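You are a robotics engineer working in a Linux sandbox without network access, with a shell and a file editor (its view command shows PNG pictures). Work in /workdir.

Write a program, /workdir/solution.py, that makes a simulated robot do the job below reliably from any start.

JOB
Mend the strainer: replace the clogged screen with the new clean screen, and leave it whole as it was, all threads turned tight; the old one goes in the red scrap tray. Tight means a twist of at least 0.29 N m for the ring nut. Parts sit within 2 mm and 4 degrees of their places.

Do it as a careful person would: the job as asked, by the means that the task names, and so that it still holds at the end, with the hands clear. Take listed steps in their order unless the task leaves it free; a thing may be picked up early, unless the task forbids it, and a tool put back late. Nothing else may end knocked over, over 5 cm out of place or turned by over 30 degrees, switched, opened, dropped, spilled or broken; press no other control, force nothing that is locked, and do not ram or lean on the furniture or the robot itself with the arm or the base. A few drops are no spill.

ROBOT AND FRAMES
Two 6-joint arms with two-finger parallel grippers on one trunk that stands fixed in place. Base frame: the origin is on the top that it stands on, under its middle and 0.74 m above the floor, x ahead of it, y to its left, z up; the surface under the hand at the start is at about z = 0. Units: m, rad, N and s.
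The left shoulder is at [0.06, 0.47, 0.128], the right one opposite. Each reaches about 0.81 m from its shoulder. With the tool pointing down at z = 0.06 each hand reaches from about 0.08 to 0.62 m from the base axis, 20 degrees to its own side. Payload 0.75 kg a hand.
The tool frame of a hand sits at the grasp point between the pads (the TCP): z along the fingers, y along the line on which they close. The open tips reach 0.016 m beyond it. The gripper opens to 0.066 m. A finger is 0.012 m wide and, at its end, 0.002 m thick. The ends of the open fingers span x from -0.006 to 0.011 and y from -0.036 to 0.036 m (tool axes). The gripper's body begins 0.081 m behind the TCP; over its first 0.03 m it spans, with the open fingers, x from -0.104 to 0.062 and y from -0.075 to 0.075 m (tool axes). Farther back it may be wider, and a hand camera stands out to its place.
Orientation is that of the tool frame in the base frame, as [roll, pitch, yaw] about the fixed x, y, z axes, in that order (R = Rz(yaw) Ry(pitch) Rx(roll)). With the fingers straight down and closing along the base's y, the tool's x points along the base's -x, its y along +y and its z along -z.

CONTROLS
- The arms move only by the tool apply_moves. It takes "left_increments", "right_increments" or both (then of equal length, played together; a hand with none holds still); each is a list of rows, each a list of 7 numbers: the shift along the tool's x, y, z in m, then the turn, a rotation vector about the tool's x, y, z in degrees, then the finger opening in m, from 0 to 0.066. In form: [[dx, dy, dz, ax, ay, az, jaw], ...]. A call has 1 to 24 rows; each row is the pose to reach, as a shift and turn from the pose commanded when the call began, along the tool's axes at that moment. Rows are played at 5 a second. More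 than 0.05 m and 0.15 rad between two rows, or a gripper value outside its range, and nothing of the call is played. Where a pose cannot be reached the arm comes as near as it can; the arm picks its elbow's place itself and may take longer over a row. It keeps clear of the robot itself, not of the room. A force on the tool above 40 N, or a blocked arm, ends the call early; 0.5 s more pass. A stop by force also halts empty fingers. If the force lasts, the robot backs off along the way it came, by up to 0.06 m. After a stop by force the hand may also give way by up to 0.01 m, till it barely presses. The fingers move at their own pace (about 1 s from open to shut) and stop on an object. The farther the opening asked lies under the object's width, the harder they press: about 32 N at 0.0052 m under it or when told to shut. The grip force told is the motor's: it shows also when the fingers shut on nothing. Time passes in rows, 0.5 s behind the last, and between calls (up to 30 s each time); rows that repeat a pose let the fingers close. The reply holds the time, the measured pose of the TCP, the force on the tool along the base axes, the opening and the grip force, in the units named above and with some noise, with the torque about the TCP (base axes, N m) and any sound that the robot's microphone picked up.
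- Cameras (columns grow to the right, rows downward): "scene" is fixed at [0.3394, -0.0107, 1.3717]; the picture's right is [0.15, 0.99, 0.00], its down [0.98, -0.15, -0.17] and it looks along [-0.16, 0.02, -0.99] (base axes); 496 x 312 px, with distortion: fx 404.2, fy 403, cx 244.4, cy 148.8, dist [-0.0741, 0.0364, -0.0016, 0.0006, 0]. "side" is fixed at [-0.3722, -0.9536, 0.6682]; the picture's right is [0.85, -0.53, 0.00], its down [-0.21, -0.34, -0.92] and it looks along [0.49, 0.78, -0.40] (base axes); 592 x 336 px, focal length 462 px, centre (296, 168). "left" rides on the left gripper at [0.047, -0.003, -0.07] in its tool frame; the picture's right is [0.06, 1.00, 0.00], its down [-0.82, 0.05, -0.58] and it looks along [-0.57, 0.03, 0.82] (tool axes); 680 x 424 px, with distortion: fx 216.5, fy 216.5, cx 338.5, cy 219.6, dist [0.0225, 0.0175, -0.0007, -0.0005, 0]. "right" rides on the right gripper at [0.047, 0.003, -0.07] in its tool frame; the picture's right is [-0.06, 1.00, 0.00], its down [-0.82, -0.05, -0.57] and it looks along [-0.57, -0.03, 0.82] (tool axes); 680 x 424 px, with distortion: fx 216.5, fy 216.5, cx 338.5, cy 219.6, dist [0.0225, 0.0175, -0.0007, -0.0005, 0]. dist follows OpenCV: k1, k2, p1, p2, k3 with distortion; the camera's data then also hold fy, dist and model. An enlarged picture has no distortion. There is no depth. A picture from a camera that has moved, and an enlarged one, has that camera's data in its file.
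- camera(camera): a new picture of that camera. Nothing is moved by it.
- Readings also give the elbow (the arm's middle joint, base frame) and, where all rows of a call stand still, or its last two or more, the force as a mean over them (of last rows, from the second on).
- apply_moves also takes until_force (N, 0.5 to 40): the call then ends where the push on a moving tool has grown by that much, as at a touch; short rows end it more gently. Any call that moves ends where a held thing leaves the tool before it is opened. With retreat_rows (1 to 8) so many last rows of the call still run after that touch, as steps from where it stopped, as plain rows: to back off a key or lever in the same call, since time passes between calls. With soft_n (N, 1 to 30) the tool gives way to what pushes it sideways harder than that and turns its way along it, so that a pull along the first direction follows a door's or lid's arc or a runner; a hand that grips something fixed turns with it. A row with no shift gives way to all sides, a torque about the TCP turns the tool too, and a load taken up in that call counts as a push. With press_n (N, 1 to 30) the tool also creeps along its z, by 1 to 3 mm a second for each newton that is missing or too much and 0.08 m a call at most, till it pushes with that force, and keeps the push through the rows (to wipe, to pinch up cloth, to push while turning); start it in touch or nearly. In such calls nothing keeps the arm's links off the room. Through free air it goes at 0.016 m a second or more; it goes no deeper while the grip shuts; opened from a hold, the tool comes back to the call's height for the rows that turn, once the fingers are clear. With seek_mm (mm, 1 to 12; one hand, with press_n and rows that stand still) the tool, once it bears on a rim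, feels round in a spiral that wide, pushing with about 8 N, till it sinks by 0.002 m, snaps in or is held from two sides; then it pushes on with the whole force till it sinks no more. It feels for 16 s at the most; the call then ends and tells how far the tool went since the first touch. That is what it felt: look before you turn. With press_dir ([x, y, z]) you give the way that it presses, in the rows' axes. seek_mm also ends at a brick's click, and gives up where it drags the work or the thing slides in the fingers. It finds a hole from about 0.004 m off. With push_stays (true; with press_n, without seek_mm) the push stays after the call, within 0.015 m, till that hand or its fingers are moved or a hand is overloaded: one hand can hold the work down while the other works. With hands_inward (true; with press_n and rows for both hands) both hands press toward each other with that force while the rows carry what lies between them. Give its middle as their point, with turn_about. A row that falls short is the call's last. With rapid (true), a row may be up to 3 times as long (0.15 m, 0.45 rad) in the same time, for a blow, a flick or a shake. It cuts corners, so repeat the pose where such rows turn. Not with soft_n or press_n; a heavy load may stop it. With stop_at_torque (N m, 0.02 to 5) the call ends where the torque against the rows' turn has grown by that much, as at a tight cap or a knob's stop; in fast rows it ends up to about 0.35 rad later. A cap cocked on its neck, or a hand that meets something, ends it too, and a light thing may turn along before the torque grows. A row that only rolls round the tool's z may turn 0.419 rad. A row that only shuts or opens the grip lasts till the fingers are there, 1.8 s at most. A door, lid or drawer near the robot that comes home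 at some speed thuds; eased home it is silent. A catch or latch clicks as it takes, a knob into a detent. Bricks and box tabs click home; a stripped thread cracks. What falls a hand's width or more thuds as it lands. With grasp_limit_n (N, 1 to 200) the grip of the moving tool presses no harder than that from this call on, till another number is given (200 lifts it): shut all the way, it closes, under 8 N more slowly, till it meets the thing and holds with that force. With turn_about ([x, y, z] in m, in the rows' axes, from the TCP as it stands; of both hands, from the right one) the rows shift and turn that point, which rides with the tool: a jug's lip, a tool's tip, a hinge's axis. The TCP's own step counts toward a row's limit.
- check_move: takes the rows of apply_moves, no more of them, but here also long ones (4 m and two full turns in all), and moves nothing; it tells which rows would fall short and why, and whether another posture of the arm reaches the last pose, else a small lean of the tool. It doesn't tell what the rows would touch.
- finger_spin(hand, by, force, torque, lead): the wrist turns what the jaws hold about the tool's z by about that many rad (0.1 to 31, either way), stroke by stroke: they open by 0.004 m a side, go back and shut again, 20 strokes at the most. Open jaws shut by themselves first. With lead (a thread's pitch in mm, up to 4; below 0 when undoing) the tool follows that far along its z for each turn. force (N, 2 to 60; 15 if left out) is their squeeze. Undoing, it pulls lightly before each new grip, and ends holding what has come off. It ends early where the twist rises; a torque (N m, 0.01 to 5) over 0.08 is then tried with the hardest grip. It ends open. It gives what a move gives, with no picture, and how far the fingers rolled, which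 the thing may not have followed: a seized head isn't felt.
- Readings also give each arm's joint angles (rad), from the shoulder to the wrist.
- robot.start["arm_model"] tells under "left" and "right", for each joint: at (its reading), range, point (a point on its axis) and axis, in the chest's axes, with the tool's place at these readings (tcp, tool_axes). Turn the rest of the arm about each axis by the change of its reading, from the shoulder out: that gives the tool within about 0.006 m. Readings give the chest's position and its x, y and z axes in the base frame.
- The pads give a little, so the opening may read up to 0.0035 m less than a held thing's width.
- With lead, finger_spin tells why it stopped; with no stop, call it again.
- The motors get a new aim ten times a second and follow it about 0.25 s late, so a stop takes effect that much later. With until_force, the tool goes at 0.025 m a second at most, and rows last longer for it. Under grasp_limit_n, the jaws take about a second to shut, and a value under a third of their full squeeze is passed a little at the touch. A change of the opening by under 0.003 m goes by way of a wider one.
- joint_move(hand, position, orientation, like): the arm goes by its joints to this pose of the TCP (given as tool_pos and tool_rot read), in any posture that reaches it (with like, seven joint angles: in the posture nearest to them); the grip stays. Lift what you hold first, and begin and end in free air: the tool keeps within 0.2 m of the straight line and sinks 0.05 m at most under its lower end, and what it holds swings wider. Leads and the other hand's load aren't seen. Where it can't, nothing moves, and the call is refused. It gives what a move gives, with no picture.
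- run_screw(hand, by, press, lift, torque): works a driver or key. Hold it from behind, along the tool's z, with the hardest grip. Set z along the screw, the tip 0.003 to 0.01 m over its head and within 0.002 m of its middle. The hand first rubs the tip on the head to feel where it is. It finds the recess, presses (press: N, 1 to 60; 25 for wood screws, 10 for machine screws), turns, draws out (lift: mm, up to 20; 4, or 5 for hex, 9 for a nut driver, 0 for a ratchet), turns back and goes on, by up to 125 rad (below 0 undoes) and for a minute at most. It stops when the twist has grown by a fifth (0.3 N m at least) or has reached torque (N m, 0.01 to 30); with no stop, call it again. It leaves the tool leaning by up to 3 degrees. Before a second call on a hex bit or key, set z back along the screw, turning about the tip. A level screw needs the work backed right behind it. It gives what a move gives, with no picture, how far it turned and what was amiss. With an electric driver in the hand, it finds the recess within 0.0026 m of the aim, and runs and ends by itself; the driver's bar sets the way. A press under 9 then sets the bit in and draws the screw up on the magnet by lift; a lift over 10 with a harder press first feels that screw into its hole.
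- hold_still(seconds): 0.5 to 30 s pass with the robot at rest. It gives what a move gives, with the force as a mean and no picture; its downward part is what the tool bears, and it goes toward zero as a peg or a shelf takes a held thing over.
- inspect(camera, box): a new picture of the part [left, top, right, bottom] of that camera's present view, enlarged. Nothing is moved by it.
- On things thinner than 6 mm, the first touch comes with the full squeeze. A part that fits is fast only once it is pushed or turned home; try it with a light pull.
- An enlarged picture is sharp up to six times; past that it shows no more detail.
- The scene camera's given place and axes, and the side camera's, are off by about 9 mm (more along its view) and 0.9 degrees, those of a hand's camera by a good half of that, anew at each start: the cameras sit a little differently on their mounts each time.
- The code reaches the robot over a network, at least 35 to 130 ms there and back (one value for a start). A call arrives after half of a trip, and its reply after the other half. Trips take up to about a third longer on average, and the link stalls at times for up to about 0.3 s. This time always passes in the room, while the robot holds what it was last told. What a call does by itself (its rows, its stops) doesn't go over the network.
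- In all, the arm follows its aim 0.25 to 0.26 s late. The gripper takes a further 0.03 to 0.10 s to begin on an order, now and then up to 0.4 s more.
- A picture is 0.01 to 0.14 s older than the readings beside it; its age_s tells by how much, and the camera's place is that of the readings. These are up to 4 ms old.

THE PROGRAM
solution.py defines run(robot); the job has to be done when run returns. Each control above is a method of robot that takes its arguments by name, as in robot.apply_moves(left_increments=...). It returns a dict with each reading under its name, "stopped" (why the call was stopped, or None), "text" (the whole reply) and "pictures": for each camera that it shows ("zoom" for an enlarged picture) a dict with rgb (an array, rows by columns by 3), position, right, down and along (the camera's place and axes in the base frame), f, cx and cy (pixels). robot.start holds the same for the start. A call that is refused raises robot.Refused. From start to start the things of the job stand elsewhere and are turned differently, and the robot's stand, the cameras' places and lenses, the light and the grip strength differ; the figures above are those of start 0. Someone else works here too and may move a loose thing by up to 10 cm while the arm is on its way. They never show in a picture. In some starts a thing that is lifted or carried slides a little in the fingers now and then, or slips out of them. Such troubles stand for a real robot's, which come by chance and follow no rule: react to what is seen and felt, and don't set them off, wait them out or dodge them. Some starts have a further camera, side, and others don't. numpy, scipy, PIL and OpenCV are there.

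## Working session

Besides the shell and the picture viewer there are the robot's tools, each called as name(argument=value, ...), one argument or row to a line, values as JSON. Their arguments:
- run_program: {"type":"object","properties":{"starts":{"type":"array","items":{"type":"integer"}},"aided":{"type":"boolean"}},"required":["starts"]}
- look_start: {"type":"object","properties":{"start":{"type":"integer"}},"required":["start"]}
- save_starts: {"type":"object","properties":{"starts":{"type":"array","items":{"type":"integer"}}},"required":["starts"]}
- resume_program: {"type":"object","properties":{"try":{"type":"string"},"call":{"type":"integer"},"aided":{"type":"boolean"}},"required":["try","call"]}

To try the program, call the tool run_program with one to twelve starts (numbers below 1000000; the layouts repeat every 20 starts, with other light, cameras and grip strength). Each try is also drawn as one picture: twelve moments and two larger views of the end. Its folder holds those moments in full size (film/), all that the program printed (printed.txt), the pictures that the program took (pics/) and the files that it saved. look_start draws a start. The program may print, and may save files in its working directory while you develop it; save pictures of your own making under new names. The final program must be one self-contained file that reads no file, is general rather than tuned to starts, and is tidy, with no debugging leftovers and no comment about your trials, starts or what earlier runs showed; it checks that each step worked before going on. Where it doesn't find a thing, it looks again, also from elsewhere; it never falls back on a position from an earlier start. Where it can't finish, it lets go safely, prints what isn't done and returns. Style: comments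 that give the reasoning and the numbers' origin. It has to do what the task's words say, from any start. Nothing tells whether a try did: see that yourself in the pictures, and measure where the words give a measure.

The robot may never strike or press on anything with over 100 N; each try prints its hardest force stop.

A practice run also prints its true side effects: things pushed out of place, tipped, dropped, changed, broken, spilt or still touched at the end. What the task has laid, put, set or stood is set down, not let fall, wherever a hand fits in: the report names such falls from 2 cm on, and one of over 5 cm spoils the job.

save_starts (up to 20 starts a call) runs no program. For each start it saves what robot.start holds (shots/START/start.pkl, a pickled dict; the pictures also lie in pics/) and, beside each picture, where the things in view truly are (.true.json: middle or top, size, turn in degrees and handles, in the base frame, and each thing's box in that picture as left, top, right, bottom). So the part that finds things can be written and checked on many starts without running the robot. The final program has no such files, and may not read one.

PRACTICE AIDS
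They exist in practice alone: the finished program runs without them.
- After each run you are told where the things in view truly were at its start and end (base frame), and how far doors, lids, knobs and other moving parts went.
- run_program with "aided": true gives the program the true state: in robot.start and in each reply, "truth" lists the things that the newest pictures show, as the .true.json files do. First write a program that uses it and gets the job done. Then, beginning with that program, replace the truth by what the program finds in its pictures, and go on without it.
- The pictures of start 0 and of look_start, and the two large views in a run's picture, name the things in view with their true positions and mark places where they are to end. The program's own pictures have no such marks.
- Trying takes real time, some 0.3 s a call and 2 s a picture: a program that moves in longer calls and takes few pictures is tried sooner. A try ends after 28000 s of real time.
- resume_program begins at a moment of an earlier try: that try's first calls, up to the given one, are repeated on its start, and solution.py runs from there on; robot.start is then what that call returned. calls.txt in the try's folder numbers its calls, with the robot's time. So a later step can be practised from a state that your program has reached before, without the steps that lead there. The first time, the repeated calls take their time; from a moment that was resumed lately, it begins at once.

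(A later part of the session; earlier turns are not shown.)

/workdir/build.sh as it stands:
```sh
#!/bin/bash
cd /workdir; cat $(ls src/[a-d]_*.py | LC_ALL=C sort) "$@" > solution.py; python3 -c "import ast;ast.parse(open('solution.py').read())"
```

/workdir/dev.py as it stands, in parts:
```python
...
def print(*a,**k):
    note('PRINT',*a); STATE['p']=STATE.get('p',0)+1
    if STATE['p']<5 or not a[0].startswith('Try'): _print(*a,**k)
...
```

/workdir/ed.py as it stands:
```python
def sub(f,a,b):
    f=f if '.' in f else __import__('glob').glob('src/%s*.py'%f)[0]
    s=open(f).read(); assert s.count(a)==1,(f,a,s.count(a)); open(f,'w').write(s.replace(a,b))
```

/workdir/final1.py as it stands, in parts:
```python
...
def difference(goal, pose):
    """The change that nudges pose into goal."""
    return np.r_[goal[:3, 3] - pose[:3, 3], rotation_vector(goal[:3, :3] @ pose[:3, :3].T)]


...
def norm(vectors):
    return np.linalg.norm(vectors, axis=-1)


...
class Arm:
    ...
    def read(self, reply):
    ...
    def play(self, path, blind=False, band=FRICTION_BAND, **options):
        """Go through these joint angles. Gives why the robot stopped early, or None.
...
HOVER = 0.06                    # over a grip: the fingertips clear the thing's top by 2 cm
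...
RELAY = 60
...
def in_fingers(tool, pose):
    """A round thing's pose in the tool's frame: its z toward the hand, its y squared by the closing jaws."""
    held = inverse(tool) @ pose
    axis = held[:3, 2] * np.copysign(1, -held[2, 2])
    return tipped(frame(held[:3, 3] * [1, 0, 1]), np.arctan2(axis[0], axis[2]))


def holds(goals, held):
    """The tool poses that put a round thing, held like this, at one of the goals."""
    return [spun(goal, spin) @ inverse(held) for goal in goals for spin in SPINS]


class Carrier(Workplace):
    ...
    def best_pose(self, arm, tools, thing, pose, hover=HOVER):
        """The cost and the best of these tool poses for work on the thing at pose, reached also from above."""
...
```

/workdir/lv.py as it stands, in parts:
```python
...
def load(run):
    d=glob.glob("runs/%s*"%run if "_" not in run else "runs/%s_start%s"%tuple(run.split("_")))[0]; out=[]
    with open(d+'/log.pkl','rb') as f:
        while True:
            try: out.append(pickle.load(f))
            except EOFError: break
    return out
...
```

run_program(
  starts=[60,61,62,63,64,67,69,72],
  aided=true,
)

```text
start 60: the program ran to its end; ended at 361 s after 217 calls; force stops 0; side effects: none; picture: runs/036_start60/film.png
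truly, at the start (base frame, m): clean screen middle [0.196, -0.054, 0.028], turned -141.0 degrees; strainer bowl middle [0.2, 0.08, 0.071], turned -90.0 degrees; ring nut middle [0.2, 0.08, 0.046], turned -90.0 degrees; clogged screen middle [0.2, 0.08, 0.066], turned -90.0 degrees; red scrap tray top [0.35, -0.21, 0.004], turned -93.0 degrees; leaflet middle [0.398, 0.099, 0.133], turned -89.0 degrees; scrap tray middle [0.35, -0.21, 0.018], turned -93.0 degrees; sealant bottle middle [0.445, 0.44, 0.051], turned -77.0 degrees; oil bottle middle [0.57, 0.395, 0.061], turned -79.0 degrees; descaler tub middle [0.585, -0.165, 0.048], turned -99.0 degrees; spring tub middle [0.51, -0.37, 0.03], turned -106.0 degrees
truly, at the end (base frame, m): clean screen middle [0.196, -0.054, 0.028], turned -141.0 degrees; strainer bowl middle [0.078, 0.176, 0.029], turned -99.0 degrees; ring nut middle [0.078, 0.177, 0.009], turned 163.0 degrees; clogged screen middle [0.2, 0.08, 0.066], turned -90.0 degrees; red scrap tray top [0.35, -0.21, 0.004], turned -93.0 degrees; scrap tray middle [0.35, -0.21, 0.018], turned -93.0 degrees; leaflet middle [0.398, 0.099, 0.133], turned -89.0 degrees; sealant bottle middle [0.445, 0.44, 0.051], turned -77.0 degrees; spring tub middle [0.51, -0.37, 0.03], turned -106.0 degrees; o-ring tub middle [0.44, 0.525, 0.028], turned -74.0 degrees; washer tub middle [0.495, -0.46, 0.022], turned -109.0 degrees
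drop0 tcp [113. 123. 172.] bowl ([200, 80, 71], 0) nut ([200, 80, 55], 0)
drop1 tcp [ 69. 171. 160.] bowl ([80, 170, 29], 0) nut ([80, 170, 9], 0)
drop2 tcp [ 68. 172. 113.] bowl ([78, 176, 29], 0) nut ([78, 177, 9], 0)
drop3 tcp [ 69. 171. 159.] bowl ([78, 176, 29], 0) nut ([78, 177, 9], 0)
Done: the clean screen is in, the nut is tight (0.00 N m read), the old screen is scrapped.

start 61: the program ran to its end; ended at 278 s after 150 calls; force stops 0; side effects: none; picture: runs/036_start61/film.png
truly, at the start (base frame, m): clean screen middle [0.11, -0.044, 0.028], turned 11.0 degrees; strainer bowl middle [0.2, 0.08, 0.071], turned -90.0 degrees; ring nut middle [0.2, 0.08, 0.046], turned -90.0 degrees; clogged screen middle [0.2, 0.08, 0.066], turned -90.0 degrees; red scrap tray top [0.141, -0.176, 0.004], turned -98.0 degrees; leaflet middle [0.395, 0.039, 0.133], turned -81.0 degrees; scrap tray middle [0.141, -0.176, 0.018], turned -98.0 degrees; spring tub middle [0.51, -0.37, 0.03], turned -106.0 degrees; gaskets carton middle [0.605, -0.29, 0.025], turned -93.0 degrees; sealant bottle middle [0.445, 0.44, 0.051], turned -77.0 degrees; oil bottle middle [0.57, 0.395, 0.061], turned -79.0 degrees; washer tub middle [0.495, -0.46, 0.022], turned -109.0 degrees
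truly, at the end (base frame, m): clean screen middle [0.11, -0.044, 0.028], turned 11.0 degrees; strainer bowl middle [0.131, 0.017, 0.026], turned 148.0 degrees; ring nut middle [0.128, 0.036, 0.03], turned -166.0 degrees; clogged screen middle [0.2, 0.08, 0.066], turned -90.0 degrees; red scrap tray top [0.141, -0.176, 0.004], turned -98.0 degrees; scrap tray middle [0.141, -0.176, 0.018], turned -98.0 degrees; sealant bottle middle [0.445, 0.44, 0.051], turned -77.0 degrees; leaflet middle [0.395, 0.039, 0.133], turned -81.0 degrees; spring tub middle [0.51, -0.37, 0.03], turned -106.0 degrees; o-ring tub middle [0.44, 0.525, 0.028], turned -74.0 degrees; washer tub middle [0.495, -0.46, 0.022], turned -109.0 degrees
drop0 tcp [ 73. 170. 144.] bowl ([131, 17, 26], 100) nut ([128, 36, 30], 112)
Done: the clean screen is in, the nut is tight (0.00 N m read), the old screen is scrapped.

start 62: the program ran to its end; ended at 277 s after 155 calls; force stops 0; side effects: none; picture: runs/036_start62/film.png
truly, at the start (base frame, m): clean screen middle [0.103, 0.044, 0.028], turned -46.0 degrees; strainer bowl middle [0.2, 0.08, 0.071], turned -90.0 degrees; ring nut middle [0.2, 0.08, 0.046], turned -90.0 degrees; clogged screen middle [0.2, 0.08, 0.066], turned -90.0 degrees; red scrap tray top [0.35, -0.21, 0.004], turned -93.0 degrees; leaflet middle [0.476, 0.137, 0.133], turned -86.0 degrees; scrap tray middle [0.35, -0.21, 0.018], turned -93.0 degrees; sealant bottle middle [0.445, 0.44, 0.051], turned -77.0 degrees; descaler tub middle [0.585, -0.165, 0.048], turned -99.0 degrees; oil bottle middle [0.57, 0.395, 0.061], turned -79.0 degrees; spring tub middle [0.51, -0.37, 0.03], turned -106.0 degrees
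truly, at the end (base frame, m): 
drop0 tcp [172.  88. 203.] bowl ([200, 80, 143], 0) nut ([200, 79, 118], 0)
drop1 tcp [ 67. 167. 184.] bowl ([67, 169, 170], 179) nut ([79, 145, 9], 180)
Done: the clean screen is in, the nut is tight (0.00 N m read), the old screen is scrapped.

start 63: the program ran to its end; ended at 350 s after 221 calls; force stops 0; side effects: none; picture: runs/036_start63/film.png
truly, at the start (base frame, m): clean screen middle [0.189, -0.199, 0.028], turned -10.0 degrees; strainer bowl middle [0.15, 0.03, 0.071], turned -90.0 degrees; ring nut middle [0.15, 0.03, 0.046], turned -90.0 degrees; clogged screen middle [0.15, 0.03, 0.066], turned -90.0 degrees; red scrap tray top [0.3, -0.26, 0.004], turned -93.0 degrees; o-ring tub middle [0.39, 0.475, 0.028], turned -74.0 degrees; sealant bottle middle [0.395, 0.39, 0.051], turned -77.0 degrees; returns carton middle [0.525, 0.5, 0.05], turned -93.0 degrees; spring tub middle [0.46, -0.42, 0.03], turned -106.0 degrees; grease tin middle [0.38, 0.57, 0.024], turned -71.0 degrees; descaler tub middle [0.535, -0.215, 0.048], turned -99.0 degrees; oil bottle middle [0.52, 0.345, 0.061], turned -79.0 degrees; gaskets carton middle [0.555, -0.34, 0.025], turned -93.0 degrees; scrap tray middle [0.3, -0.26, 0.018], turned -93.0 degrees; washer tub middle [0.445, -0.51, 0.022], turned -109.0 degrees; hose tails carton middle [0.55, -0.49, 0.03], turned -86.0 degrees
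truly, at the end (base frame, m): clean screen middle [0.189, -0.199, 0.028], turned -10.0 degrees; strainer bowl middle [0.054, 0.162, 0.029], turned 79.0 degrees; ring nut middle [0.054, 0.162, 0.009], turned -8.0 degrees; clogged screen middle [0.15, 0.03, 0.066], turned -90.0 degrees; red scrap tray top [0.3, -0.26, 0.004], turned -93.0 degrees; scrap tray middle [0.3, -0.26, 0.018], turned -93.0 degrees; sealant bottle middle [0.395, 0.39, 0.051], turned -77.0 degrees; o-ring tub middle [0.39, 0.475, 0.028], turned -74.0 degrees; leaflet middle [0.402, 0.056, 0.133], turned -91.0 degrees; spring tub middle [0.46, -0.42, 0.03], turned -106.0 degrees; oil bottle middle [0.52, 0.345, 0.061], turned -79.0 degrees; grease tin middle [0.38, 0.57, 0.024], turned -71.0 degrees; washer tub middle [0.445, -0.51, 0.022], turned -109.0 degrees; descaler tub middle [0.535, -0.215, 0.048], turned -99.0 degrees
drop0 tcp [ 54. 166. 118.] bowl ([74, 120, 29], 0) nut ([74, 120, 9], 0)
drop1 tcp [ 57. 164. 161.] bowl ([52, 162, 29], 0) nut ([53, 161, 9], 0)
drop2 tcp [ 55. 163. 115.] bowl ([52, 161, 29], 0) nut ([52, 161, 9], 0)
drop3 tcp [ 57. 165. 161.] bowl ([54, 162, 29], 0) nut ([54, 162, 9], 0)
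Done: the clean screen is in, the nut is tight (0.00 N m read), the old screen is scrapped.

start 64: the program ran to its end; ended at 252 s after 142 calls; force stops 0; side effects: none; picture: runs/036_start64/film.png
truly, at the start (base frame, m): clean screen middle [0.155, -0.116, 0.028], turned 64.0 degrees; strainer bowl middle [0.2, 0.08, 0.071], turned -90.0 degrees; ring nut middle [0.2, 0.08, 0.046], turned -90.0 degrees; clogged screen middle [0.2, 0.08, 0.066], turned -90.0 degrees; red scrap tray top [0.35, -0.21, 0.004], turned -93.0 degrees; leaflet middle [0.483, 0.119, 0.133], turned -88.0 degrees; scrap tray middle [0.35, -0.21, 0.018], turned -93.0 degrees; descaler tub middle [0.585, -0.165, 0.048], turned -99.0 degrees; spring tub middle [0.51, -0.37, 0.03], turned -106.0 degrees; gaskets carton middle [0.605, -0.29, 0.025], turned -93.0 degrees; sealant bottle middle [0.445, 0.44, 0.051], turned -77.0 degrees; washer tub middle [0.495, -0.46, 0.022], turned -109.0 degrees; oil bottle middle [0.57, 0.395, 0.061], turned -79.0 degrees
truly, at the end (base frame, m): clean screen middle [0.155, -0.116, 0.028], turned 64.0 degrees; strainer bowl middle [0.061, 0.107, 0.033], turned -118.0 degrees; ring nut middle [0.071, 0.107, 0.009], turned -34.0 degrees; clogged screen middle [0.2, 0.08, 0.066], turned -89.0 degrees; red scrap tray top [0.35, -0.21, 0.004], turned -93.0 degrees; scrap tray middle [0.35, -0.21, 0.018], turned -93.0 degrees; sealant bottle middle [0.445, 0.44, 0.051], turned -77.0 degrees; leaflet middle [0.483, 0.119, 0.133], turned -88.0 degrees; spring tub middle [0.51, -0.37, 0.03], turned -106.0 degrees; o-ring tub middle [0.44, 0.525, 0.028], turned -74.0 degrees; washer tub middle [0.495, -0.46, 0.022], turned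 -109.0 degrees
drop0 tcp [104. 142. 173.] bowl ([61, 107, 33], 125) nut ([71, 107, 9], 180)
Done: the clean screen is in, the nut is tight (0.00 N m read), the old screen is scrapped.

start 67: the program ran to its end; ended at 348 s after 213 calls; force stops 0; side effects: none; picture: runs/036_start67/film.png
truly, at the start (base frame, m): clean screen middle [0.15, -0.126, 0.028], turned -91.0 degrees; strainer bowl middle [0.2, 0.08, 0.071], turned -90.0 degrees; ring nut middle [0.2, 0.08, 0.046], turned -90.0 degrees; clogged screen middle [0.2, 0.08, 0.066], turned -90.0 degrees; red scrap tray top [0.35, -0.21, 0.004], turned -93.0 degrees; leaflet middle [0.413, 0.121, 0.133], turned -95.0 degrees; scrap tray middle [0.35, -0.21, 0.018], turned -93.0 degrees; descaler tub middle [0.585, -0.165, 0.048], turned -99.0 degrees; spring tub middle [0.51, -0.37, 0.03], turned -106.0 degrees; gaskets carton middle [0.605, -0.29, 0.025], turned -93.0 degrees; sealant bottle middle [0.445, 0.44, 0.051], turned -77.0 degrees; washer tub middle [0.495, -0.46, 0.022], turned -109.0 degrees; oil bottle middle [0.57, 0.395, 0.061], turned -79.0 degrees; hose tails carton middle [0.6, -0.44, 0.03], turned -86.0 degrees
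truly, at the end (base frame, m): clean screen middle [0.15, -0.126, 0.028], turned -91.0 degrees; strainer bowl middle [0.071, 0.169, 0.029], turned -34.0 degrees; ring nut middle [0.071, 0.169, 0.009], turned -129.0 degrees; clogged screen middle [0.2, 0.08, 0.066], turned -90.0 degrees; red scrap tray top [0.35, -0.21, 0.004], turned -93.0 degrees; leaflet middle [0.413, 0.121, 0.133], turned -95.0 degrees; scrap tray middle [0.35, -0.21, 0.018], turned -93.0 degrees; sealant bottle middle [0.445, 0.44, 0.051], turned -77.0 degrees; spring tub middle [0.51, -0.37, 0.03], turned -106.0 degrees; o-ring tub middle [0.44, 0.525, 0.028], turned -74.0 degrees; washer tub middle [0.495, -0.46, 0.022], turned -109.0 degrees
drop0 tcp [125. 120. 171.] bowl ([95, 107, 29], 0) nut ([96, 107, 9], 0)
drop1 tcp [ 71. 172. 160.] bowl ([71, 172, 29], 0) nut ([71, 173, 9], 0)
drop2 tcp [ 70. 172. 114.] bowl ([70, 171, 29], 0) nut ([69, 171, 9], 0)
drop3 tcp [ 71. 170. 159.] bowl ([71, 169, 29], 0) nut ([71, 169, 9], 0)
Done: the clean screen is in, the nut is tight (0.00 N m read), the old screen is scrapped.

start 69: the program ran to its end; ended at 357 s after 209 calls; force stops 0; side effects: none; picture: runs/036_start69/film.png
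truly, at the start (base frame, m): clean screen middle [0.047, 0.092, 0.028], turned -39.0 degrees; strainer bowl middle [0.2, 0.08, 0.071], turned -90.0 degrees; ring nut middle [0.2, 0.08, 0.046], turned -90.0 degrees; clogged screen middle [0.2, 0.08, 0.066], turned -90.0 degrees; red scrap tray top [0.35, -0.21, 0.004], turned -93.0 degrees; leaflet middle [0.385, 0.132, 0.133], turned -100.0 degrees; scrap tray middle [0.35, -0.21, 0.018], turned -93.0 degrees; descaler tub middle [0.585, -0.165, 0.048], turned -99.0 degrees; sealant bottle middle [0.445, 0.44, 0.051], turned -77.0 degrees; spring tub middle [0.51, -0.37, 0.03], turned -106.0 degrees; oil bottle middle [0.57, 0.395, 0.061], turned -79.0 degrees; gaskets carton middle [0.605, -0.29, 0.025], turned -93.0 degrees; o-ring tub middle [0.44, 0.525, 0.028], turned -74.0 degrees
truly, at the end (base frame, m): clean screen middle [0.047, 0.092, 0.028], turned -39.0 degrees; strainer bowl middle [0.088, 0.198, 0.029], turned 91.0 degrees; ring nut middle [0.089, 0.198, 0.009], turned -44.0 degrees; clogged screen middle [0.2, 0.08, 0.066], turned -90.0 degrees; red scrap tray top [0.35, -0.21, 0.004], turned -93.0 degrees; leaflet middle [0.385, 0.132, 0.133], turned -100.0 degrees; scrap tray middle [0.35, -0.21, 0.018], turned -93.0 degrees; sealant bottle middle [0.445, 0.44, 0.051], turned -77.0 degrees; spring tub middle [0.51, -0.37, 0.03], turned -106.0 degrees; o-ring tub middle [0.44, 0.525, 0.028], turned -74.0 degrees; washer tub middle [0.495, -0.46, 0.022], turned -109.0 degrees; oil bottle middle [0.57, 0.395, 0.061], turned -79.0 degrees
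drop0 tcp [ 77. 195. 116.] bowl ([84, 200, 29], 0) nut ([85, 201, 9], 0)
drop1 tcp [ 77. 194. 159.] bowl ([89, 197, 29], 0) nut ([90, 198, 9], 0)
drop2 tcp [ 77. 195. 114.] bowl ([86, 199, 29], 0) nut ([87, 198, 9], 0)
drop3 tcp [ 77. 195. 159.] bowl ([88, 198, 29], 0) nut ([89, 198, 9], 0)
Done: the clean screen is in, the nut is tight (0.00 N m read), the old screen is scrapped.

start 72: the program ran to its end; ended at 259 s after 148 calls; force stops 0; side effects: none; picture: runs/036_start72/film.png
truly, at the start (base frame, m): clean screen middle [0.145, -0.005, 0.028], turned 131.0 degrees; strainer bowl middle [0.3, 0.08, 0.071], turned -90.0 degrees; ring nut middle [0.3, 0.08, 0.046], turned -90.0 degrees; clogged screen middle [0.3, 0.08, 0.066], turned -90.0 degrees; red scrap tray top [0.366, -0.151, 0.004], turned -121.0 degrees; scrap tray middle [0.366, -0.151, 0.018], turned -121.0 degrees; leaflet middle [0.596, 0.112, 0.133], turned -84.0 degrees; descaler tub middle [0.685, -0.165, 0.048], turned -99.0 degrees; spring tub middle [0.61, -0.37, 0.03], turned -106.0 degrees; sealant bottle middle [0.545, 0.44, 0.051], turned -77.0 degrees
truly, at the end (base frame, m): clean screen middle [0.145, -0.005, 0.028], turned 131.0 degrees; strainer bowl middle [0.177, 0.143, 0.029], turned -165.0 degrees; ring nut middle [0.176, 0.144, 0.009], turned -101.0 degrees; clogged screen middle [0.3, 0.08, 0.066], turned -90.0 degrees; red scrap tray top [0.366, -0.151, 0.004], turned -121.0 degrees; scrap tray middle [0.366, -0.151, 0.018], turned -121.0 degrees
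drop0 tcp [275. 119. 177.] bowl ([177, 143, 29], 180) nut ([176, 144, 9], 180)
Done: the clean screen is in, the nut is tight (0.00 N m read), the old screen is scrapped.
```

```bash
cd /workdir; python3 - <<'EOF'
import glob,re
for d in sorted(glob.glob('runs/034_*')+glob.glob('runs/025_*')+glob.glob('runs/024_*')):
    L=open(d+'/trace.txt').read().split('\n'); out=[]; step=None; y0=None
    for l in L:
        if '== ' in l and 'unscrew' not in l: step=l.split('== ')[1][:5]
        m=re.search(r'yaw (-?\d+)',l)
        if ' jaw ' in l and step in('take_','scrap','seat_','put_c'):
            w=float(l.split(' w ')[1].split()[0])
            y0=int(m[1]) if w<44 else None
        if ' travel ' in l and y0 is not None: out.append('%s %s %d>%s'%(step,l.split('travel ')[1][0],y0,m[1])); y0=None
    print(d[5:],' | '.join(out))
EOF
```

```text
024_start24 take_ l 15>0 | scrap r 75>-90 | seat_ r 165>44 | put_c l 0>-166
024_start25 take_ l 180>-165 | scrap r 165>-75 | seat_ r -15>-166 | put_c l -165>179
024_start28 take_ l -180>-180 | scrap r 60>-90 | seat_ l 135>179 | put_c l 0>179
024_start30 take_ l 15>-0 | scrap r 105>-90 | seat_ l -165>15 | put_c l 0>-165 | put_c l 0>15 | put_c l 0>15
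024_start31 take_ l 180>165 | scrap r 75>-150 | seat_ l -165>-178 | put_c l -15>-178
024_start32 take_ l -150>-150 | scrap r -75>75 | seat_ l 0>30 | put_c l 30>-150
024_start37 recov l -150>30 | scrap r -165>-105 | seat_ l 15>30 | put_c l 30>-150
024_start38 take_ l -150>30 | scrap r -150>15 | seat_ r -30>90 | put_c l 30>-150
025_start30 take_ l 15>180 | scrap r 105>-90 | seat_ l -180>15 | put_c l 0>-165
025_start33 take_ l 165>-0 | scrap r 165>75 | seat_ r -135>166 | put_c l 180>166
025_start34 take_ l 180>-180 | scrap r 75>90 | seat_ l 30>179 | put_c l 0>179
025_start35 take_ l -150>15 | scrap r 90>-165 | seat_ l -105>-150 | put_c l 15>-150
025_start36 take_ l 15>-0 | scrap r 60>-90 | seat_ l -150>-166 | put_c l 0>-166
025_start37 take_ l -150>30 | scrap r 60>60 | seat_ l 15>30 | put_c l 30>-150
034_start1003 take_ l 15>-0 | scrap r -15>135 | seat_ r 150>-14 | put_c l -180>16
034_start1004 take_ l 15>180 | scrap r 75>135 | seat_ r 180>14 | put_c l 0>14
034_start1005 take_ l 180>-165 | scrap r -180>-60 | seat_ r -15>179 | put_c l -165>179
034_start1007 take_ l -165>0 | scrap r 45>135 | seat_ r 165>45 | put_c l 0>-165
034_start1008 take_ l 180>-180 | scrap r 60>135 | seat_ l 135>179 | put_c l 0>179
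034_start1009 take_ l 165>180 | scrap r 60>135 | seat_ l 60>164 | put_c l 0>164
034_start1010 take_ l 15>-180 | scrap r 105>135 | seat_ l -180>15 | put_c l 0>-165
034_start1011 take_ l -180>-15 | scrap r 75>-15 | seat_ l 120>-179 | put_c l 165>-179
034_start1012 take_ l -150>30 | scrap r 90>-45 | seat_ l 0>30 | put_c l 30>30
034_start1014 scrap l -165>-0 | scrap r 45>135 | seat_ l 60>-166 | put_c l 0>-166
034_start1015 take_ l -150>15 | scrap r 60>-30 | seat_ l -105>-150 | put_c l 15>-150
034_start1016 take_ l 15>180 | scrap r 60>135 | seat_ l -150>-166 | put_c l 0>14
```

```bash
cd /workdir && cat > /tmp/e.py <<'EOF'
from ed import sub
sub('d_b','''                  for tool in tools]
        for k in np.argsort(costs):
''','''                  for tool in tools]
        if arm.load is not None:        # of equally good poses, the one that turns the load least on the way
            costs += [0.05 * norm(difference(tool, arm.pose)[3:]) for tool in tools]
        for k in np.argsort(costs):
''')
EOF
python3 /tmp/e.py; ./build.sh dev.py; awk 'length>120' src/*.py
```

```text
(no output)
```

run_program(
  starts=[1034,1037,1020,1038],
)

```text
start 1034: the program ran to its end; ended at 703 s after 390 calls; force stops 0; side effects: none; picture: runs/037_start1034/film.png
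truly, at the start (base frame, m): clean screen middle [0.072, 0.088, 0.028], turned 154.0 degrees; strainer bowl middle [0.2, 0.08, 0.071], turned -90.0 degrees; ring nut middle [0.2, 0.08, 0.046], turned -90.0 degrees; clogged screen middle [0.2, 0.08, 0.066], turned -90.0 degrees; red scrap tray top [0.35, -0.21, 0.004], turned -93.0 degrees; leaflet middle [0.379, 0.16, 0.133], turned -98.0 degrees; scrap tray middle [0.35, -0.21, 0.018], turned -93.0 degrees; descaler tub middle [0.585, -0.165, 0.048], turned -99.0 degrees; sealant bottle middle [0.445, 0.44, 0.051], turned -77.0 degrees; spring tub middle [0.51, -0.37, 0.03], turned -106.0 degrees; gaskets carton middle [0.605, -0.29, 0.025], turned -93.0 degrees; oil bottle middle [0.57, 0.395, 0.061], turned -79.0 degrees; o-ring tub middle [0.44, 0.525, 0.028], turned -74.0 degrees; washer tub middle [0.495, -0.46, 0.022], turned -109.0 degrees
truly, at the end (base frame, m): clean screen middle [0.2, 0.08, 0.066], turned -86.0 degrees; strainer bowl middle [0.2, 0.08, 0.071], turned 89.0 degrees; ring nut middle [0.2, 0.08, 0.046], turned -41.0 degrees; clogged screen middle [0.351, -0.208, 0.032], turned -165.0 degrees; red scrap tray top [0.35, -0.21, 0.004], turned -93.0 degrees; leaflet middle [0.379, 0.16, 0.133], turned -98.0 degrees; scrap tray middle [0.35, -0.21, 0.018], turned -93.0 degrees; sealant bottle middle [0.445, 0.44, 0.051], turned -77.0 degrees; spring tub middle [0.51, -0.37, 0.03], turned -106.0 degrees; o-ring tub middle [0.44, 0.525, 0.028], turned -74.0 degrees; washer tub middle [0.495, -0.46, 0.022], turned -109.0 degrees
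Done: the clean screen is in, the nut is tight (0.61 N m read), the old screen is scrapped.

start 1037: the program ran to its end; ended at 677 s after 377 calls; force stops 0; side effects: none; picture: runs/037_start1037/film.png
truly, at the start (base frame, m): clean screen middle [0.214, 0.049, 0.028], turned -105.0 degrees; strainer bowl middle [0.3, 0.08, 0.071], turned -90.0 degrees; ring nut middle [0.3, 0.08, 0.046], turned -90.0 degrees; clogged screen middle [0.3, 0.08, 0.066], turned -90.0 degrees; red scrap tray top [0.356, -0.083, 0.004], turned 58.0 degrees; scrap tray middle [0.356, -0.083, 0.018], turned 58.0 degrees; leaflet middle [0.571, 0.12, 0.133], turned -91.0 degrees; descaler tub middle [0.685, -0.165, 0.048], turned -99.0 degrees; spring tub middle [0.61, -0.37, 0.03], turned -106.0 degrees; sealant bottle middle [0.545, 0.44, 0.051], turned -77.0 degrees
truly, at the end (base frame, m): clean screen middle [0.3, 0.08, 0.066], turned -90.0 degrees; strainer bowl middle [0.3, 0.08, 0.071], turned -93.0 degrees; ring nut middle [0.3, 0.08, 0.046], turned 125.0 degrees; clogged screen middle [0.356, -0.081, 0.032], turned 175.0 degrees; red scrap tray top [0.356, -0.083, 0.004], turned 58.0 degrees; scrap tray middle [0.356, -0.083, 0.018], turned 58.0 degrees
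Done: the clean screen is in, the nut is tight (0.65 N m read), the old screen is scrapped.

start 1020: the program ran to its end; ended at 657 s after 366 calls; force stops 0; side effects: none; picture: runs/037_start1020/film.png
truly, at the start (base frame, m): clean screen middle [0.196, -0.054, 0.028], turned -141.0 degrees; strainer bowl middle [0.2, 0.08, 0.071], turned -90.0 degrees; ring nut middle [0.2, 0.08, 0.046], turned -90.0 degrees; clogged screen middle [0.2, 0.08, 0.066], turned -90.0 degrees; red scrap tray top [0.35, -0.21, 0.004], turned -93.0 degrees; leaflet middle [0.398, 0.099, 0.133], turned -89.0 degrees; scrap tray middle [0.35, -0.21, 0.018], turned -93.0 degrees; descaler tub middle [0.585, -0.165, 0.048], turned -99.0 degrees; spring tub middle [0.51, -0.37, 0.03], turned -106.0 degrees; sealant bottle middle [0.445, 0.44, 0.051], turned -77.0 degrees; gaskets carton middle [0.605, -0.29, 0.025], turned -93.0 degrees; oil bottle middle [0.57, 0.395, 0.061], turned -79.0 degrees; washer tub middle [0.495, -0.46, 0.022], turned -109.0 degrees
truly, at the end (base frame, m): clean screen middle [0.2, 0.079, 0.066], turned -143.0 degrees; strainer bowl middle [0.2, 0.079, 0.071], turned 89.0 degrees; ring nut middle [0.2, 0.08, 0.046], turned -12.0 degrees; clogged screen middle [0.351, -0.211, 0.032], turned -58.0 degrees; red scrap tray top [0.35, -0.21, 0.004], turned -93.0 degrees; scrap tray middle [0.35, -0.21, 0.018], turned -93.0 degrees; leaflet middle [0.398, 0.099, 0.133], turned -89.0 degrees; sealant bottle middle [0.445, 0.44, 0.051], turned -77.0 degrees; spring tub middle [0.51, -0.37, 0.03], turned -106.0 degrees; o-ring tub middle [0.44, 0.525, 0.028], turned -74.0 degrees; washer tub middle [0.495, -0.46, 0.022],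 turned -109.0 degrees
Done: the clean screen is in, the nut is tight (0.60 N m read), the old screen is scrapped.

start 1038: the program ran to its end; ended at 692 s after 420 calls; force stops 0; side effects: none; picture: runs/037_start1038/film.png
truly, at the start (base frame, m): clean screen middle [0.208, -0.108, 0.028], turned 136.0 degrees; strainer bowl middle [0.3, 0.08, 0.071], turned -90.0 degrees; ring nut middle [0.3, 0.08, 0.046], turned -90.0 degrees; clogged screen middle [0.3, 0.08, 0.066], turned -90.0 degrees; red scrap tray top [0.322, -0.131, 0.004], turned 178.0 degrees; leaflet middle [0.524, 0.175, 0.133], turned -89.0 degrees; scrap tray middle [0.322, -0.131, 0.018], turned 178.0 degrees; sealant bottle middle [0.545, 0.44, 0.051], turned -77.0 degrees
truly, at the end (base frame, m): clean screen middle [0.3, 0.08, 0.066], turned -137.0 degrees; strainer bowl middle [0.3, 0.08, 0.071], turned -76.0 degrees; ring nut middle [0.3, 0.08, 0.046], turned -176.0 degrees; clogged screen middle [0.322, -0.128, 0.032], turned -45.0 degrees; red scrap tray top [0.322, -0.131, 0.004], turned 178.0 degrees; scrap tray middle [0.322, -0.131, 0.018], turned 178.0 degrees; leaflet middle [0.524, 0.175, 0.133], turned -89.0 degrees
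Done: the clean screen is in, the nut is tight (0.62 N m read), the old screen is scrapped.
```

```bash
cd /workdir && python3 - <<'EOF'
import glob,re,pickle,numpy as np
for d in sorted(glob.glob('runs/037_*')):
    L=open(d+'/trace.txt').read().split('\n'); out=[]; step=None; y0=None
    for l in L:
        if '== ' in l and 'unscrew' not in l: step=l.split('== ')[1][:5]
        m=re.search(r'yaw (-?\d+)',l)
        if ' jaw ' in l and step in('take_','scrap','seat_','put_c'):
            w=float(l.split(' w ')[1].split()[0])
            y0=int(m[1]) if w<44 else None
        if ' travel ' in l and y0 is not None: out.append('%s %s %d>%s'%(step,l.split('travel ')[1][0],y0,m[1])); y0=None
    P=pickle.load(open(d+'/play.pkl','rb'))
    print(d[5:],' | '.join(out),[len(p['path']) for p in P if p['load'] and len(p['path'])>10])
EOF
python3 sm.py 037 | grep -v "ring" | cut -c1-200; grep -c "STOP SHORT" runs/037_*/trace.txt
```

```text
037_start1020 take_ l -165>-180 | scrap r 90>135 | seat_ l -60>-62 | put_c l 0>-167 [12, 48, 17, 34]
037_start1034 take_ l 180>180 | scrap r 30>-45 | seat_ l 60>179 | put_c l 0>179 [15, 28, 44, 35]
037_start1037 take_ l -150>-150 | scrap r 60>-45 | seat_ l 15>30 | put_c l 30>30 [12, 18, 11]
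037_start1038 take_ l -150>-150 | scrap r 90>135 | seat_ l -45>30 | put_c l 30>45 [12, 49, 14, 11]
037_start1020 t=657 cal=44 grip=28 sights<3:5/36 short=0.3 -1.4 -0.7 0.8 wind=['0.6 0.6 turns 3.02'] travelmiss=14
   holdmax [2.8, 0.8, 2.3, 0.4, 0.4, 0.1] bad>.3: ['44:clogged=0.32'] NONE: []
037_start1034 t=703 cal=44 grip=34 sights<3:1/36 short=0.3 -0.3 -0.7 0.1 wind=['0.6 0.61 turns 3.10'] travelmiss=7
   holdmax [2.3, 0.8, 3.9, 0.4, 0.3, 0.0] bad>.3: ['16:scrap=0.42', '43:clogged=0.32'] NONE: ['9:search:', '14:recog:scrap', '31:recog:scrap']
037_start1037 t=677 cal=44 grip=34 sights<3:0/32 short=1.0 -0.5 -0.4 0.3 wind=['0.6 0.65 turns 3.15'] travelmiss=10
   holdmax [3.1, 0.7, 2.5, 0.3, 0.4, 0.1] bad>.3: [] NONE: ['9:search:', '10:search:']
037_start1038 t=692 cal=44 grip=27 sights<3:3/38 short=1.6 -1.1 -0.6 0.2 wind=['0.6 0.62 turns 3.02'] travelmiss=9
   holdmax [6.1, 0.8, 4.6, 0.4, 0.6, 0.1] bad>.3: ['15:scrap=0.35', '30:scrap=0.35', '44:clogged=0.39', '56:clogged=0.31'] NONE: ['9:search:', '10:search:']
runs/037_start1020/trace.txt:0
runs/037_start1034/trace.txt:0
runs/037_start1037/trace.txt:0
runs/037_start1038/trace.txt:0
```

```bash
cd /workdir && cat > /tmp/e.py <<'EOF'
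from ed import sub
sub('d_b','''    def best_pose(self, arm, tools, thing, pose, hover=HOVER):
        """The cost and the best of these tool poses for work on the thing at pose, reached also from above."""
''','''    def best_pose(self, arm, tools, thing, pose, hover=HOVER, other_end=None):
        """The cost and the best of these tool poses for work on the thing at pose, reached also from above.

        other_end is the tool's pose at the other end of the carry: the load is not turned more than need be.
        """
''')
sub('d_b','''        if arm.load is not None:        # of equally good poses, the one that turns the load least on the way
            costs += [0.05 * norm(difference(tool, arm.pose)[3:]) for tool in tools]
''','''        if other_end is not None:
            costs += [0.05 * norm(difference(tool, other_end)[3:]) for tool in tools]
''')
sub('d_b','''                    cost += min(RELAY, self.best_pose(arm, holds(goals, in_fingers(grip, pose)), thing, goals[0])[0])
                    cost += 0.1 * (arm is not self.turner)
                    if cost < best[0]:
                        best = (cost, arm, np.arctan2(-grip[0, 1], grip[1, 1]), pitch)
''','''                    delivery, end = self.best_pose(arm, holds(goals, in_fingers(grip, pose)), thing, goals[0])
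                    cost += min(RELAY, delivery) + 0.1 * (arm is not self.turner)
                    if cost < best[0]:
                        _, grip = self.best_pose(arm, grips, thing, pose, other_end=end)
                        best = (cost, arm, np.arctan2(-grip[0, 1], grip[1, 1]), pitch)
''')
sub('d_b','''        _, tool = self.best_pose(arm, holds(goals, arm.held), arm.load, goals[0], height)
''','''        _, tool = self.best_pose(arm, holds(goals, arm.held), arm.load, goals[0], height, arm.pose)
''')
EOF
python3 /tmp/e.py; ./build.sh dev.py; awk 'length>120' src/*.py; python3 t19.py 034 037 | cut -c1-130
```

```text
034_start1003 bowl  l p0 0.0+0.0 | clogg r p0 0.0+0.0 | clean r p0 0.0+0.0 | bowl  l p0 0.0+0.0
034_start1004 bowl  l p0 0.0+0.0 | clogg r p10 0.8+0.7 | clean r p15 1.6+1.7 | bowl  l p0 0.0+0.0
034_start1005 bowl  l p0 5.7+0.0 | clogg r p0 5.7+0.0 | clean r p0 0.1+5.4 | bowl  l p0 0.0+5.7
034_start1007 bowl  l p0 0.0+0.0 | clogg r p15 1.7+1.6 | clean r p15 1.6+1.8 | bowl  l p0 0.0+0.0
034_start1008 bowl  l p0 0.4+0.0 | clogg r p10 2.7+0.7 | clean l p0 1.4+0.4 | bowl  l p0 0.0+0.4
034_start1009 bowl  l p0 1.3+0.0 | clogg r p10 4.5+0.7 | clean l p0 2.4+1.4 | bowl  l p0 0.0+1.4
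034_start1010 bowl  l p0 0.0+0.0 | clogg r p15 1.7+1.6 | clean l p0 2.0+0.0 | bowl  l p0 0.0+0.0
034_start1011 bowl  l p0 0.0+0.0 | clogg r p10 1.0+0.7 | clean l p0 0.9+0.0 | bowl  l p0 0.0+0.0
034_start1012 bowl  l p0 0.0+0.0 | clogg r p25 4.5+4.3 | clean l p0 0.0+0.0 | bowl  l p0 0.0+0.0
034_start1014 bowl  l p0 2.4+0.0 | clogg r p15 5.1+1.6 | clean l p0 1.4+2.9 | bowl  l p0 0.0+2.4
034_start1015 bowl  l p0 0.0+0.0 | clogg r p10 0.8+0.7 | clean l p0 0.1+0.0 | bowl  l p0 0.0+0.0
034_start1016 bowl  l p0 0.0+0.0 | clogg r p10 0.8+0.7 | clean l p10 0.8+0.6 | bowl  l p0 0.0+0.0
037_start1020 bowl  l p0 0.0+0.0 | clogg r p10 1.0+0.8 | clean l p10 0.9+0.9 | bowl  l p0 0.0+0.0
037_start1034 bowl  l p0 3.2+0.0 | clogg r p15 5.7+1.6 | clean l p0 0.8+3.4 | bowl  l p0 0.0+3.2
037_start1037 bowl  l p0 0.0+0.0 | clogg r p20 2.9+2.8 | clean l p0 0.0+0.0 | bowl  l p0 0.0+0.0
037_start1038 bowl  l p0 0.0+0.0 | clogg r p25 4.5+4.4 | clean l p20 2.9+2.5 | bowl  l p0 0.0+0.0
```

run_program(
  starts=[1054,1040,1045,1049,1051],
)

```text
start 1054: the program ran to its end; ended at 686 s after 374 calls; force stops 0; side effects: none; picture: runs/038_start1054/film.png
truly, at the start (base frame, m): clean screen middle [0.072, 0.088, 0.028], turned 154.0 degrees; strainer bowl middle [0.2, 0.08, 0.071], turned -90.0 degrees; ring nut middle [0.2, 0.08, 0.046], turned -90.0 degrees; clogged screen middle [0.2, 0.08, 0.066], turned -90.0 degrees; red scrap tray top [0.35, -0.21, 0.004], turned -93.0 degrees; leaflet middle [0.379, 0.16, 0.133], turned -98.0 degrees; scrap tray middle [0.35, -0.21, 0.018], turned -93.0 degrees; descaler tub middle [0.585, -0.165, 0.048], turned -99.0 degrees; spring tub middle [0.51, -0.37, 0.03], turned -106.0 degrees; gaskets carton middle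 [0.605, -0.29, 0.025], turned -93.0 degrees; sealant bottle middle [0.445, 0.44, 0.051], turned -77.0 degrees
truly, at the end (base frame, m): clean screen middle [0.2, 0.08, 0.066], turned -86.0 degrees; strainer bowl middle [0.2, 0.079, 0.071], turned -91.0 degrees; ring nut middle [0.2, 0.08, 0.046], turned 111.0 degrees; clogged screen middle [0.351, -0.209, 0.032], turned 0.0 degrees; red scrap tray top [0.35, -0.21, 0.004], turned -93.0 degrees; leaflet middle [0.379, 0.16, 0.133], turned -98.0 degrees; scrap tray middle [0.35, -0.21, 0.018], turned -93.0 degrees; sealant bottle middle [0.445, 0.44, 0.051], turned -77.0 degrees; spring tub middle [0.51, -0.37, 0.03], turned -106.0 degrees; o-ring tub middle [0.44, 0.525, 0.028], turned -74.0 degrees; washer tub middle [0.495, -0.46, 0.022], turned -109.0 degrees
Done: the clean screen is in, the nut is tight (0.63 N m read), the old screen is scrapped.

start 1040: the program ran to its end; ended at 630 s after 345 calls; force stops 0; side effects: none; picture: runs/038_start1040/film.png
truly, at the start (base frame, m): clean screen middle [0.196, -0.054, 0.028], turned -141.0 degrees; strainer bowl middle [0.2, 0.08, 0.071], turned -90.0 degrees; ring nut middle [0.2, 0.08, 0.046], turned -90.0 degrees; clogged screen middle [0.2, 0.08, 0.066], turned -90.0 degrees; red scrap tray top [0.35, -0.21, 0.004], turned -93.0 degrees; leaflet middle [0.398, 0.099, 0.133], turned -89.0 degrees; scrap tray middle [0.35, -0.21, 0.018], turned -93.0 degrees; descaler tub middle [0.585, -0.165, 0.048], turned -99.0 degrees; spring tub middle [0.51, -0.37, 0.03], turned -106.0 degrees; sealant bottle middle [0.445, 0.44, 0.051], turned -77.0 degrees; gaskets carton middle [0.605, -0.29, 0.025], turned -93.0 degrees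; oil bottle middle [0.57, 0.395, 0.061], turned -79.0 degrees; washer tub middle [0.495, -0.46, 0.022], turned -109.0 degrees
truly, at the end (base frame, m): clean screen middle [0.2, 0.08, 0.066], turned -143.0 degrees; strainer bowl middle [0.2, 0.079, 0.071], turned -92.0 degrees; ring nut middle [0.2, 0.08, 0.046], turned 163.0 degrees; clogged screen middle [0.349, -0.21, 0.032], turned -15.0 degrees; red scrap tray top [0.35, -0.21, 0.004], turned -93.0 degrees; scrap tray middle [0.35, -0.21, 0.018], turned -93.0 degrees; leaflet middle [0.398, 0.099, 0.133], turned -89.0 degrees; sealant bottle middle [0.445, 0.44, 0.051], turned -77.0 degrees; spring tub middle [0.51, -0.37, 0.03], turned -106.0 degrees; o-ring tub middle [0.44, 0.525, 0.028], turned -74.0 degrees; washer tub middle [0.495, -0.46, 0.022], turned -109.0 degrees
Done: the clean screen is in, the nut is tight (0.65 N m read), the old screen is scrapped.

start 1045: the program ran to its end; ended at 678 s after 382 calls; force stops 0; side effects: none; picture: runs/038_start1045/film.png
truly, at the start (base frame, m): clean screen middle [0.117, -0.081, 0.028], turned -134.0 degrees; strainer bowl middle [0.2, 0.03, 0.071], turned -90.0 degrees; ring nut middle [0.2, 0.03, 0.046], turned -90.0 degrees; clogged screen middle [0.2, 0.03, 0.066], turned -90.0 degrees; red scrap tray top [0.35, -0.26, 0.004], turned -93.0 degrees; leaflet middle [0.355, 0.079, 0.133], turned -88.0 degrees; scrap tray middle [0.35, -0.26, 0.018], turned -93.0 degrees; descaler tub middle [0.585, -0.215, 0.048], turned -99.0 degrees; spring tub middle [0.51, -0.42, 0.03], turned -106.0 degrees; gaskets carton middle [0.605, -0.34, 0.025], turned -93.0 degrees; washer tub middle [0.495, -0.51, 0.022], turned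 -109.0 degrees; hose tails carton middle [0.6, -0.49, 0.03], turned -86.0 degrees; sealant bottle middle [0.445, 0.39, 0.051], turned -77.0 degrees
truly, at the end (base frame, m): clean screen middle [0.2, 0.03, 0.066], turned -121.0 degrees; strainer bowl middle [0.2, 0.03, 0.071], turned -90.0 degrees; ring nut middle [0.2, 0.03, 0.046], turned 146.0 degrees; clogged screen middle [0.351, -0.26, 0.032], turned -104.0 degrees; red scrap tray top [0.35, -0.26, 0.004], turned -93.0 degrees; scrap tray middle [0.35, -0.26, 0.018], turned -93.0 degrees; leaflet middle [0.355, 0.079, 0.133], turned -88.0 degrees; sealant bottle middle [0.445, 0.39, 0.051], turned -77.0 degrees; o-ring tub middle [0.44, 0.475, 0.028], turned -74.0 degrees; spring tub middle [0.51, -0.42, 0.03], turned -106.0 degrees
Done: the clean screen is in, the nut is tight (0.69 N m read), the old screen is scrapped.

start 1049: the program ran to its end; ended at 692 s after 378 calls; force stops 0; side effects: none; picture: runs/038_start1049/film.png
truly, at the start (base frame, m): clean screen middle [0.047, 0.092, 0.028], turned -39.0 degrees; strainer bowl middle [0.2, 0.08, 0.071], turned -90.0 degrees; ring nut middle [0.2, 0.08, 0.046], turned -90.0 degrees; clogged screen middle [0.2, 0.08, 0.066], turned -90.0 degrees; red scrap tray top [0.35, -0.21, 0.004], turned -93.0 degrees; leaflet middle [0.385, 0.132, 0.133], turned -100.0 degrees; scrap tray middle [0.35, -0.21, 0.018], turned -93.0 degrees; descaler tub middle [0.585, -0.165, 0.048], turned -99.0 degrees; sealant bottle middle [0.445, 0.44, 0.051], turned -77.0 degrees; spring tub middle [0.51, -0.37, 0.03], turned -106.0 degrees; oil bottle middle [0.57, 0.395, 0.061], turned -79.0 degrees; gaskets carton middle [0.605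, -0.29, 0.025], turned -93.0 degrees; o-ring tub middle [0.44, 0.525, 0.028], turned -74.0 degrees
truly, at the end (base frame, m): clean screen middle [0.2, 0.08, 0.066], turned 80.0 degrees; strainer bowl middle [0.2, 0.08, 0.071], turned -90.0 degrees; ring nut middle [0.2, 0.08, 0.046], turned -34.0 degrees; clogged screen middle [0.35, -0.211, 0.032], turned 0.0 degrees; red scrap tray top [0.35, -0.21, 0.004], turned -93.0 degrees; leaflet middle [0.385, 0.132, 0.133], turned -100.0 degrees; scrap tray middle [0.35, -0.21, 0.018], turned -93.0 degrees; sealant bottle middle [0.445, 0.44, 0.051], turned -77.0 degrees; spring tub middle [0.51, -0.37, 0.03], turned -106.0 degrees; o-ring tub middle [0.44, 0.525, 0.028], turned -74.0 degrees; washer tub middle [0.495, -0.46, 0.022], turned -109.0 degrees
Done: the clean screen is in, the nut is tight (0.60 N m read), the old screen is scrapped.

start 1051: the program ran to its end; ended at 663 s after 382 calls; force stops 0; side effects: none; picture: runs/038_start1051/film.png
truly, at the start (base frame, m): clean screen middle [0.174, -0.013, 0.028], turned 156.0 degrees; strainer bowl middle [0.1, 0.08, 0.071], turned -90.0 degrees; ring nut middle [0.1, 0.08, 0.046], turned -90.0 degrees; clogged screen middle [0.1, 0.08, 0.066], turned -90.0 degrees; red scrap tray top [0.124, -0.144, 0.004], turned -158.0 degrees; leaflet middle [0.323, 0.164, 0.133], turned -89.0 degrees; descaler tub middle [0.485, -0.165, 0.048], turned -99.0 degrees; sealant bottle middle [0.345, 0.44, 0.051], turned -77.0 degrees; scrap tray middle [0.124, -0.144, 0.018], turned -158.0 degrees; gaskets carton middle [0.505, -0.29, 0.025], turned -93.0 degrees; o-ring tub middle [0.34, 0.525, 0.028], turned -74.0 degrees; spring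 tub middle [0.41, -0.37, 0.03], turned -106.0 degrees; returns carton middle [0.475, 0.55, 0.05], turned -93.0 degrees; grease tin middle [0.33, 0.62, 0.024], turned -71.0 degrees
truly, at the end (base frame, m): clean screen middle [0.1, 0.08, 0.066], turned 142.0 degrees; strainer bowl middle [0.1, 0.08, 0.071], turned -46.0 degrees; ring nut middle [0.1, 0.08, 0.046], turned -144.0 degrees; clogged screen middle [0.127, -0.144, 0.032], turned 178.0 degrees; red scrap tray top [0.124, -0.144, 0.004], turned -158.0 degrees; leaflet middle [0.323, 0.164, 0.133], turned -89.0 degrees; scrap tray middle [0.124, -0.144, 0.018], turned -158.0 degrees; spring tub middle [0.41, -0.37, 0.03], turned -106.0 degrees; o-ring tub middle [0.34, 0.525, 0.028], turned -74.0 degrees; washer tub middle [0.395, -0.46, 0.022], turned -109.0 degrees; descaler tub middle [0.485, -0.165, 0.048], turned -99.0 degrees; gaskets carton middle [0.505, -0.29, 0.025], turned -93.0 degrees; hose tails carton middle [0.5, -0.44, 0.03], turned -86.0 degrees; grease tin middle [0.33, 0.62, 0.024], turned -71.0 degrees
Done: the clean screen is in, the nut is tight (0.62 N m read), the old screen is scrapped.
```

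```bash
cd /workdir && python3 sm.py 038 | grep -v "ring\|holdmax" | cut -c1-150; ./build.sh && cp solution.py final2.py && md5sum solution.py && tail -22 solution.py
```

```text
038_start1040 t=630 cal=44 grip=33 sights<3:0/33 short=0.1 -0.8 -0.6 -0.1 wind=['0.6 0.65 turns 3.03'] travelmiss=12
038_start1045 t=678 cal=44 grip=34 sights<3:0/38 short=0.2 2.7 -0.6 -0.0 wind=['0.6 0.69 turns 3.08'] travelmiss=7
038_start1049 t=692 cal=44 grip=24 sights<3:3/33 short=-0.6 0.3 -0.9 0.0 wind=['0.6 0.6 turns 3.12'] travelmiss=10
038_start1051 t=663 cal=44 grip=31 sights<3:2/34 short=-1.5 -4.0 -0.7 0.2 wind=['0.6 0.62 turns 3.04'] travelmiss=6
038_start1054 t=686 cal=44 grip=34 sights<3:0/35 short=-1.3 -1.1 -0.6 0.2 wind=['0.6 0.63 turns 3.17'] travelmiss=8
aa0aec985c2f5f76e70fe9d9b26488f2  solution.py
    def left_to_do(self):
        steps = {"the clogged screen is not in the tray": self.scrapped,
                 "the clean screen is not known to be seated": self.seated,
                 "the ring nut has not been tightened on it": self.tight}
        return [text for text, done in steps.items() if not done]


def run(robot):
    job = Job(robot)
    try:
        job.mend()
        print(f"Done: the clean screen is in, the nut is tight ({job.twist:.2f} N m read), the old screen is scrapped.")
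    except Exception as failure:        # whatever it is, the hands still have to let go
        print(f"Stopped, as {failure}. Not done: {'; '.join(job.left_to_do()) or 'the last check'}.")
    for _ in range(3):
        try:
            job.recover()
            for arm in job.arms:
                job.withdraw(arm)
            return
        except (Failed, robot.Refused) as failure:
            print(f"The hands are not yet clear: {failure}.")
```

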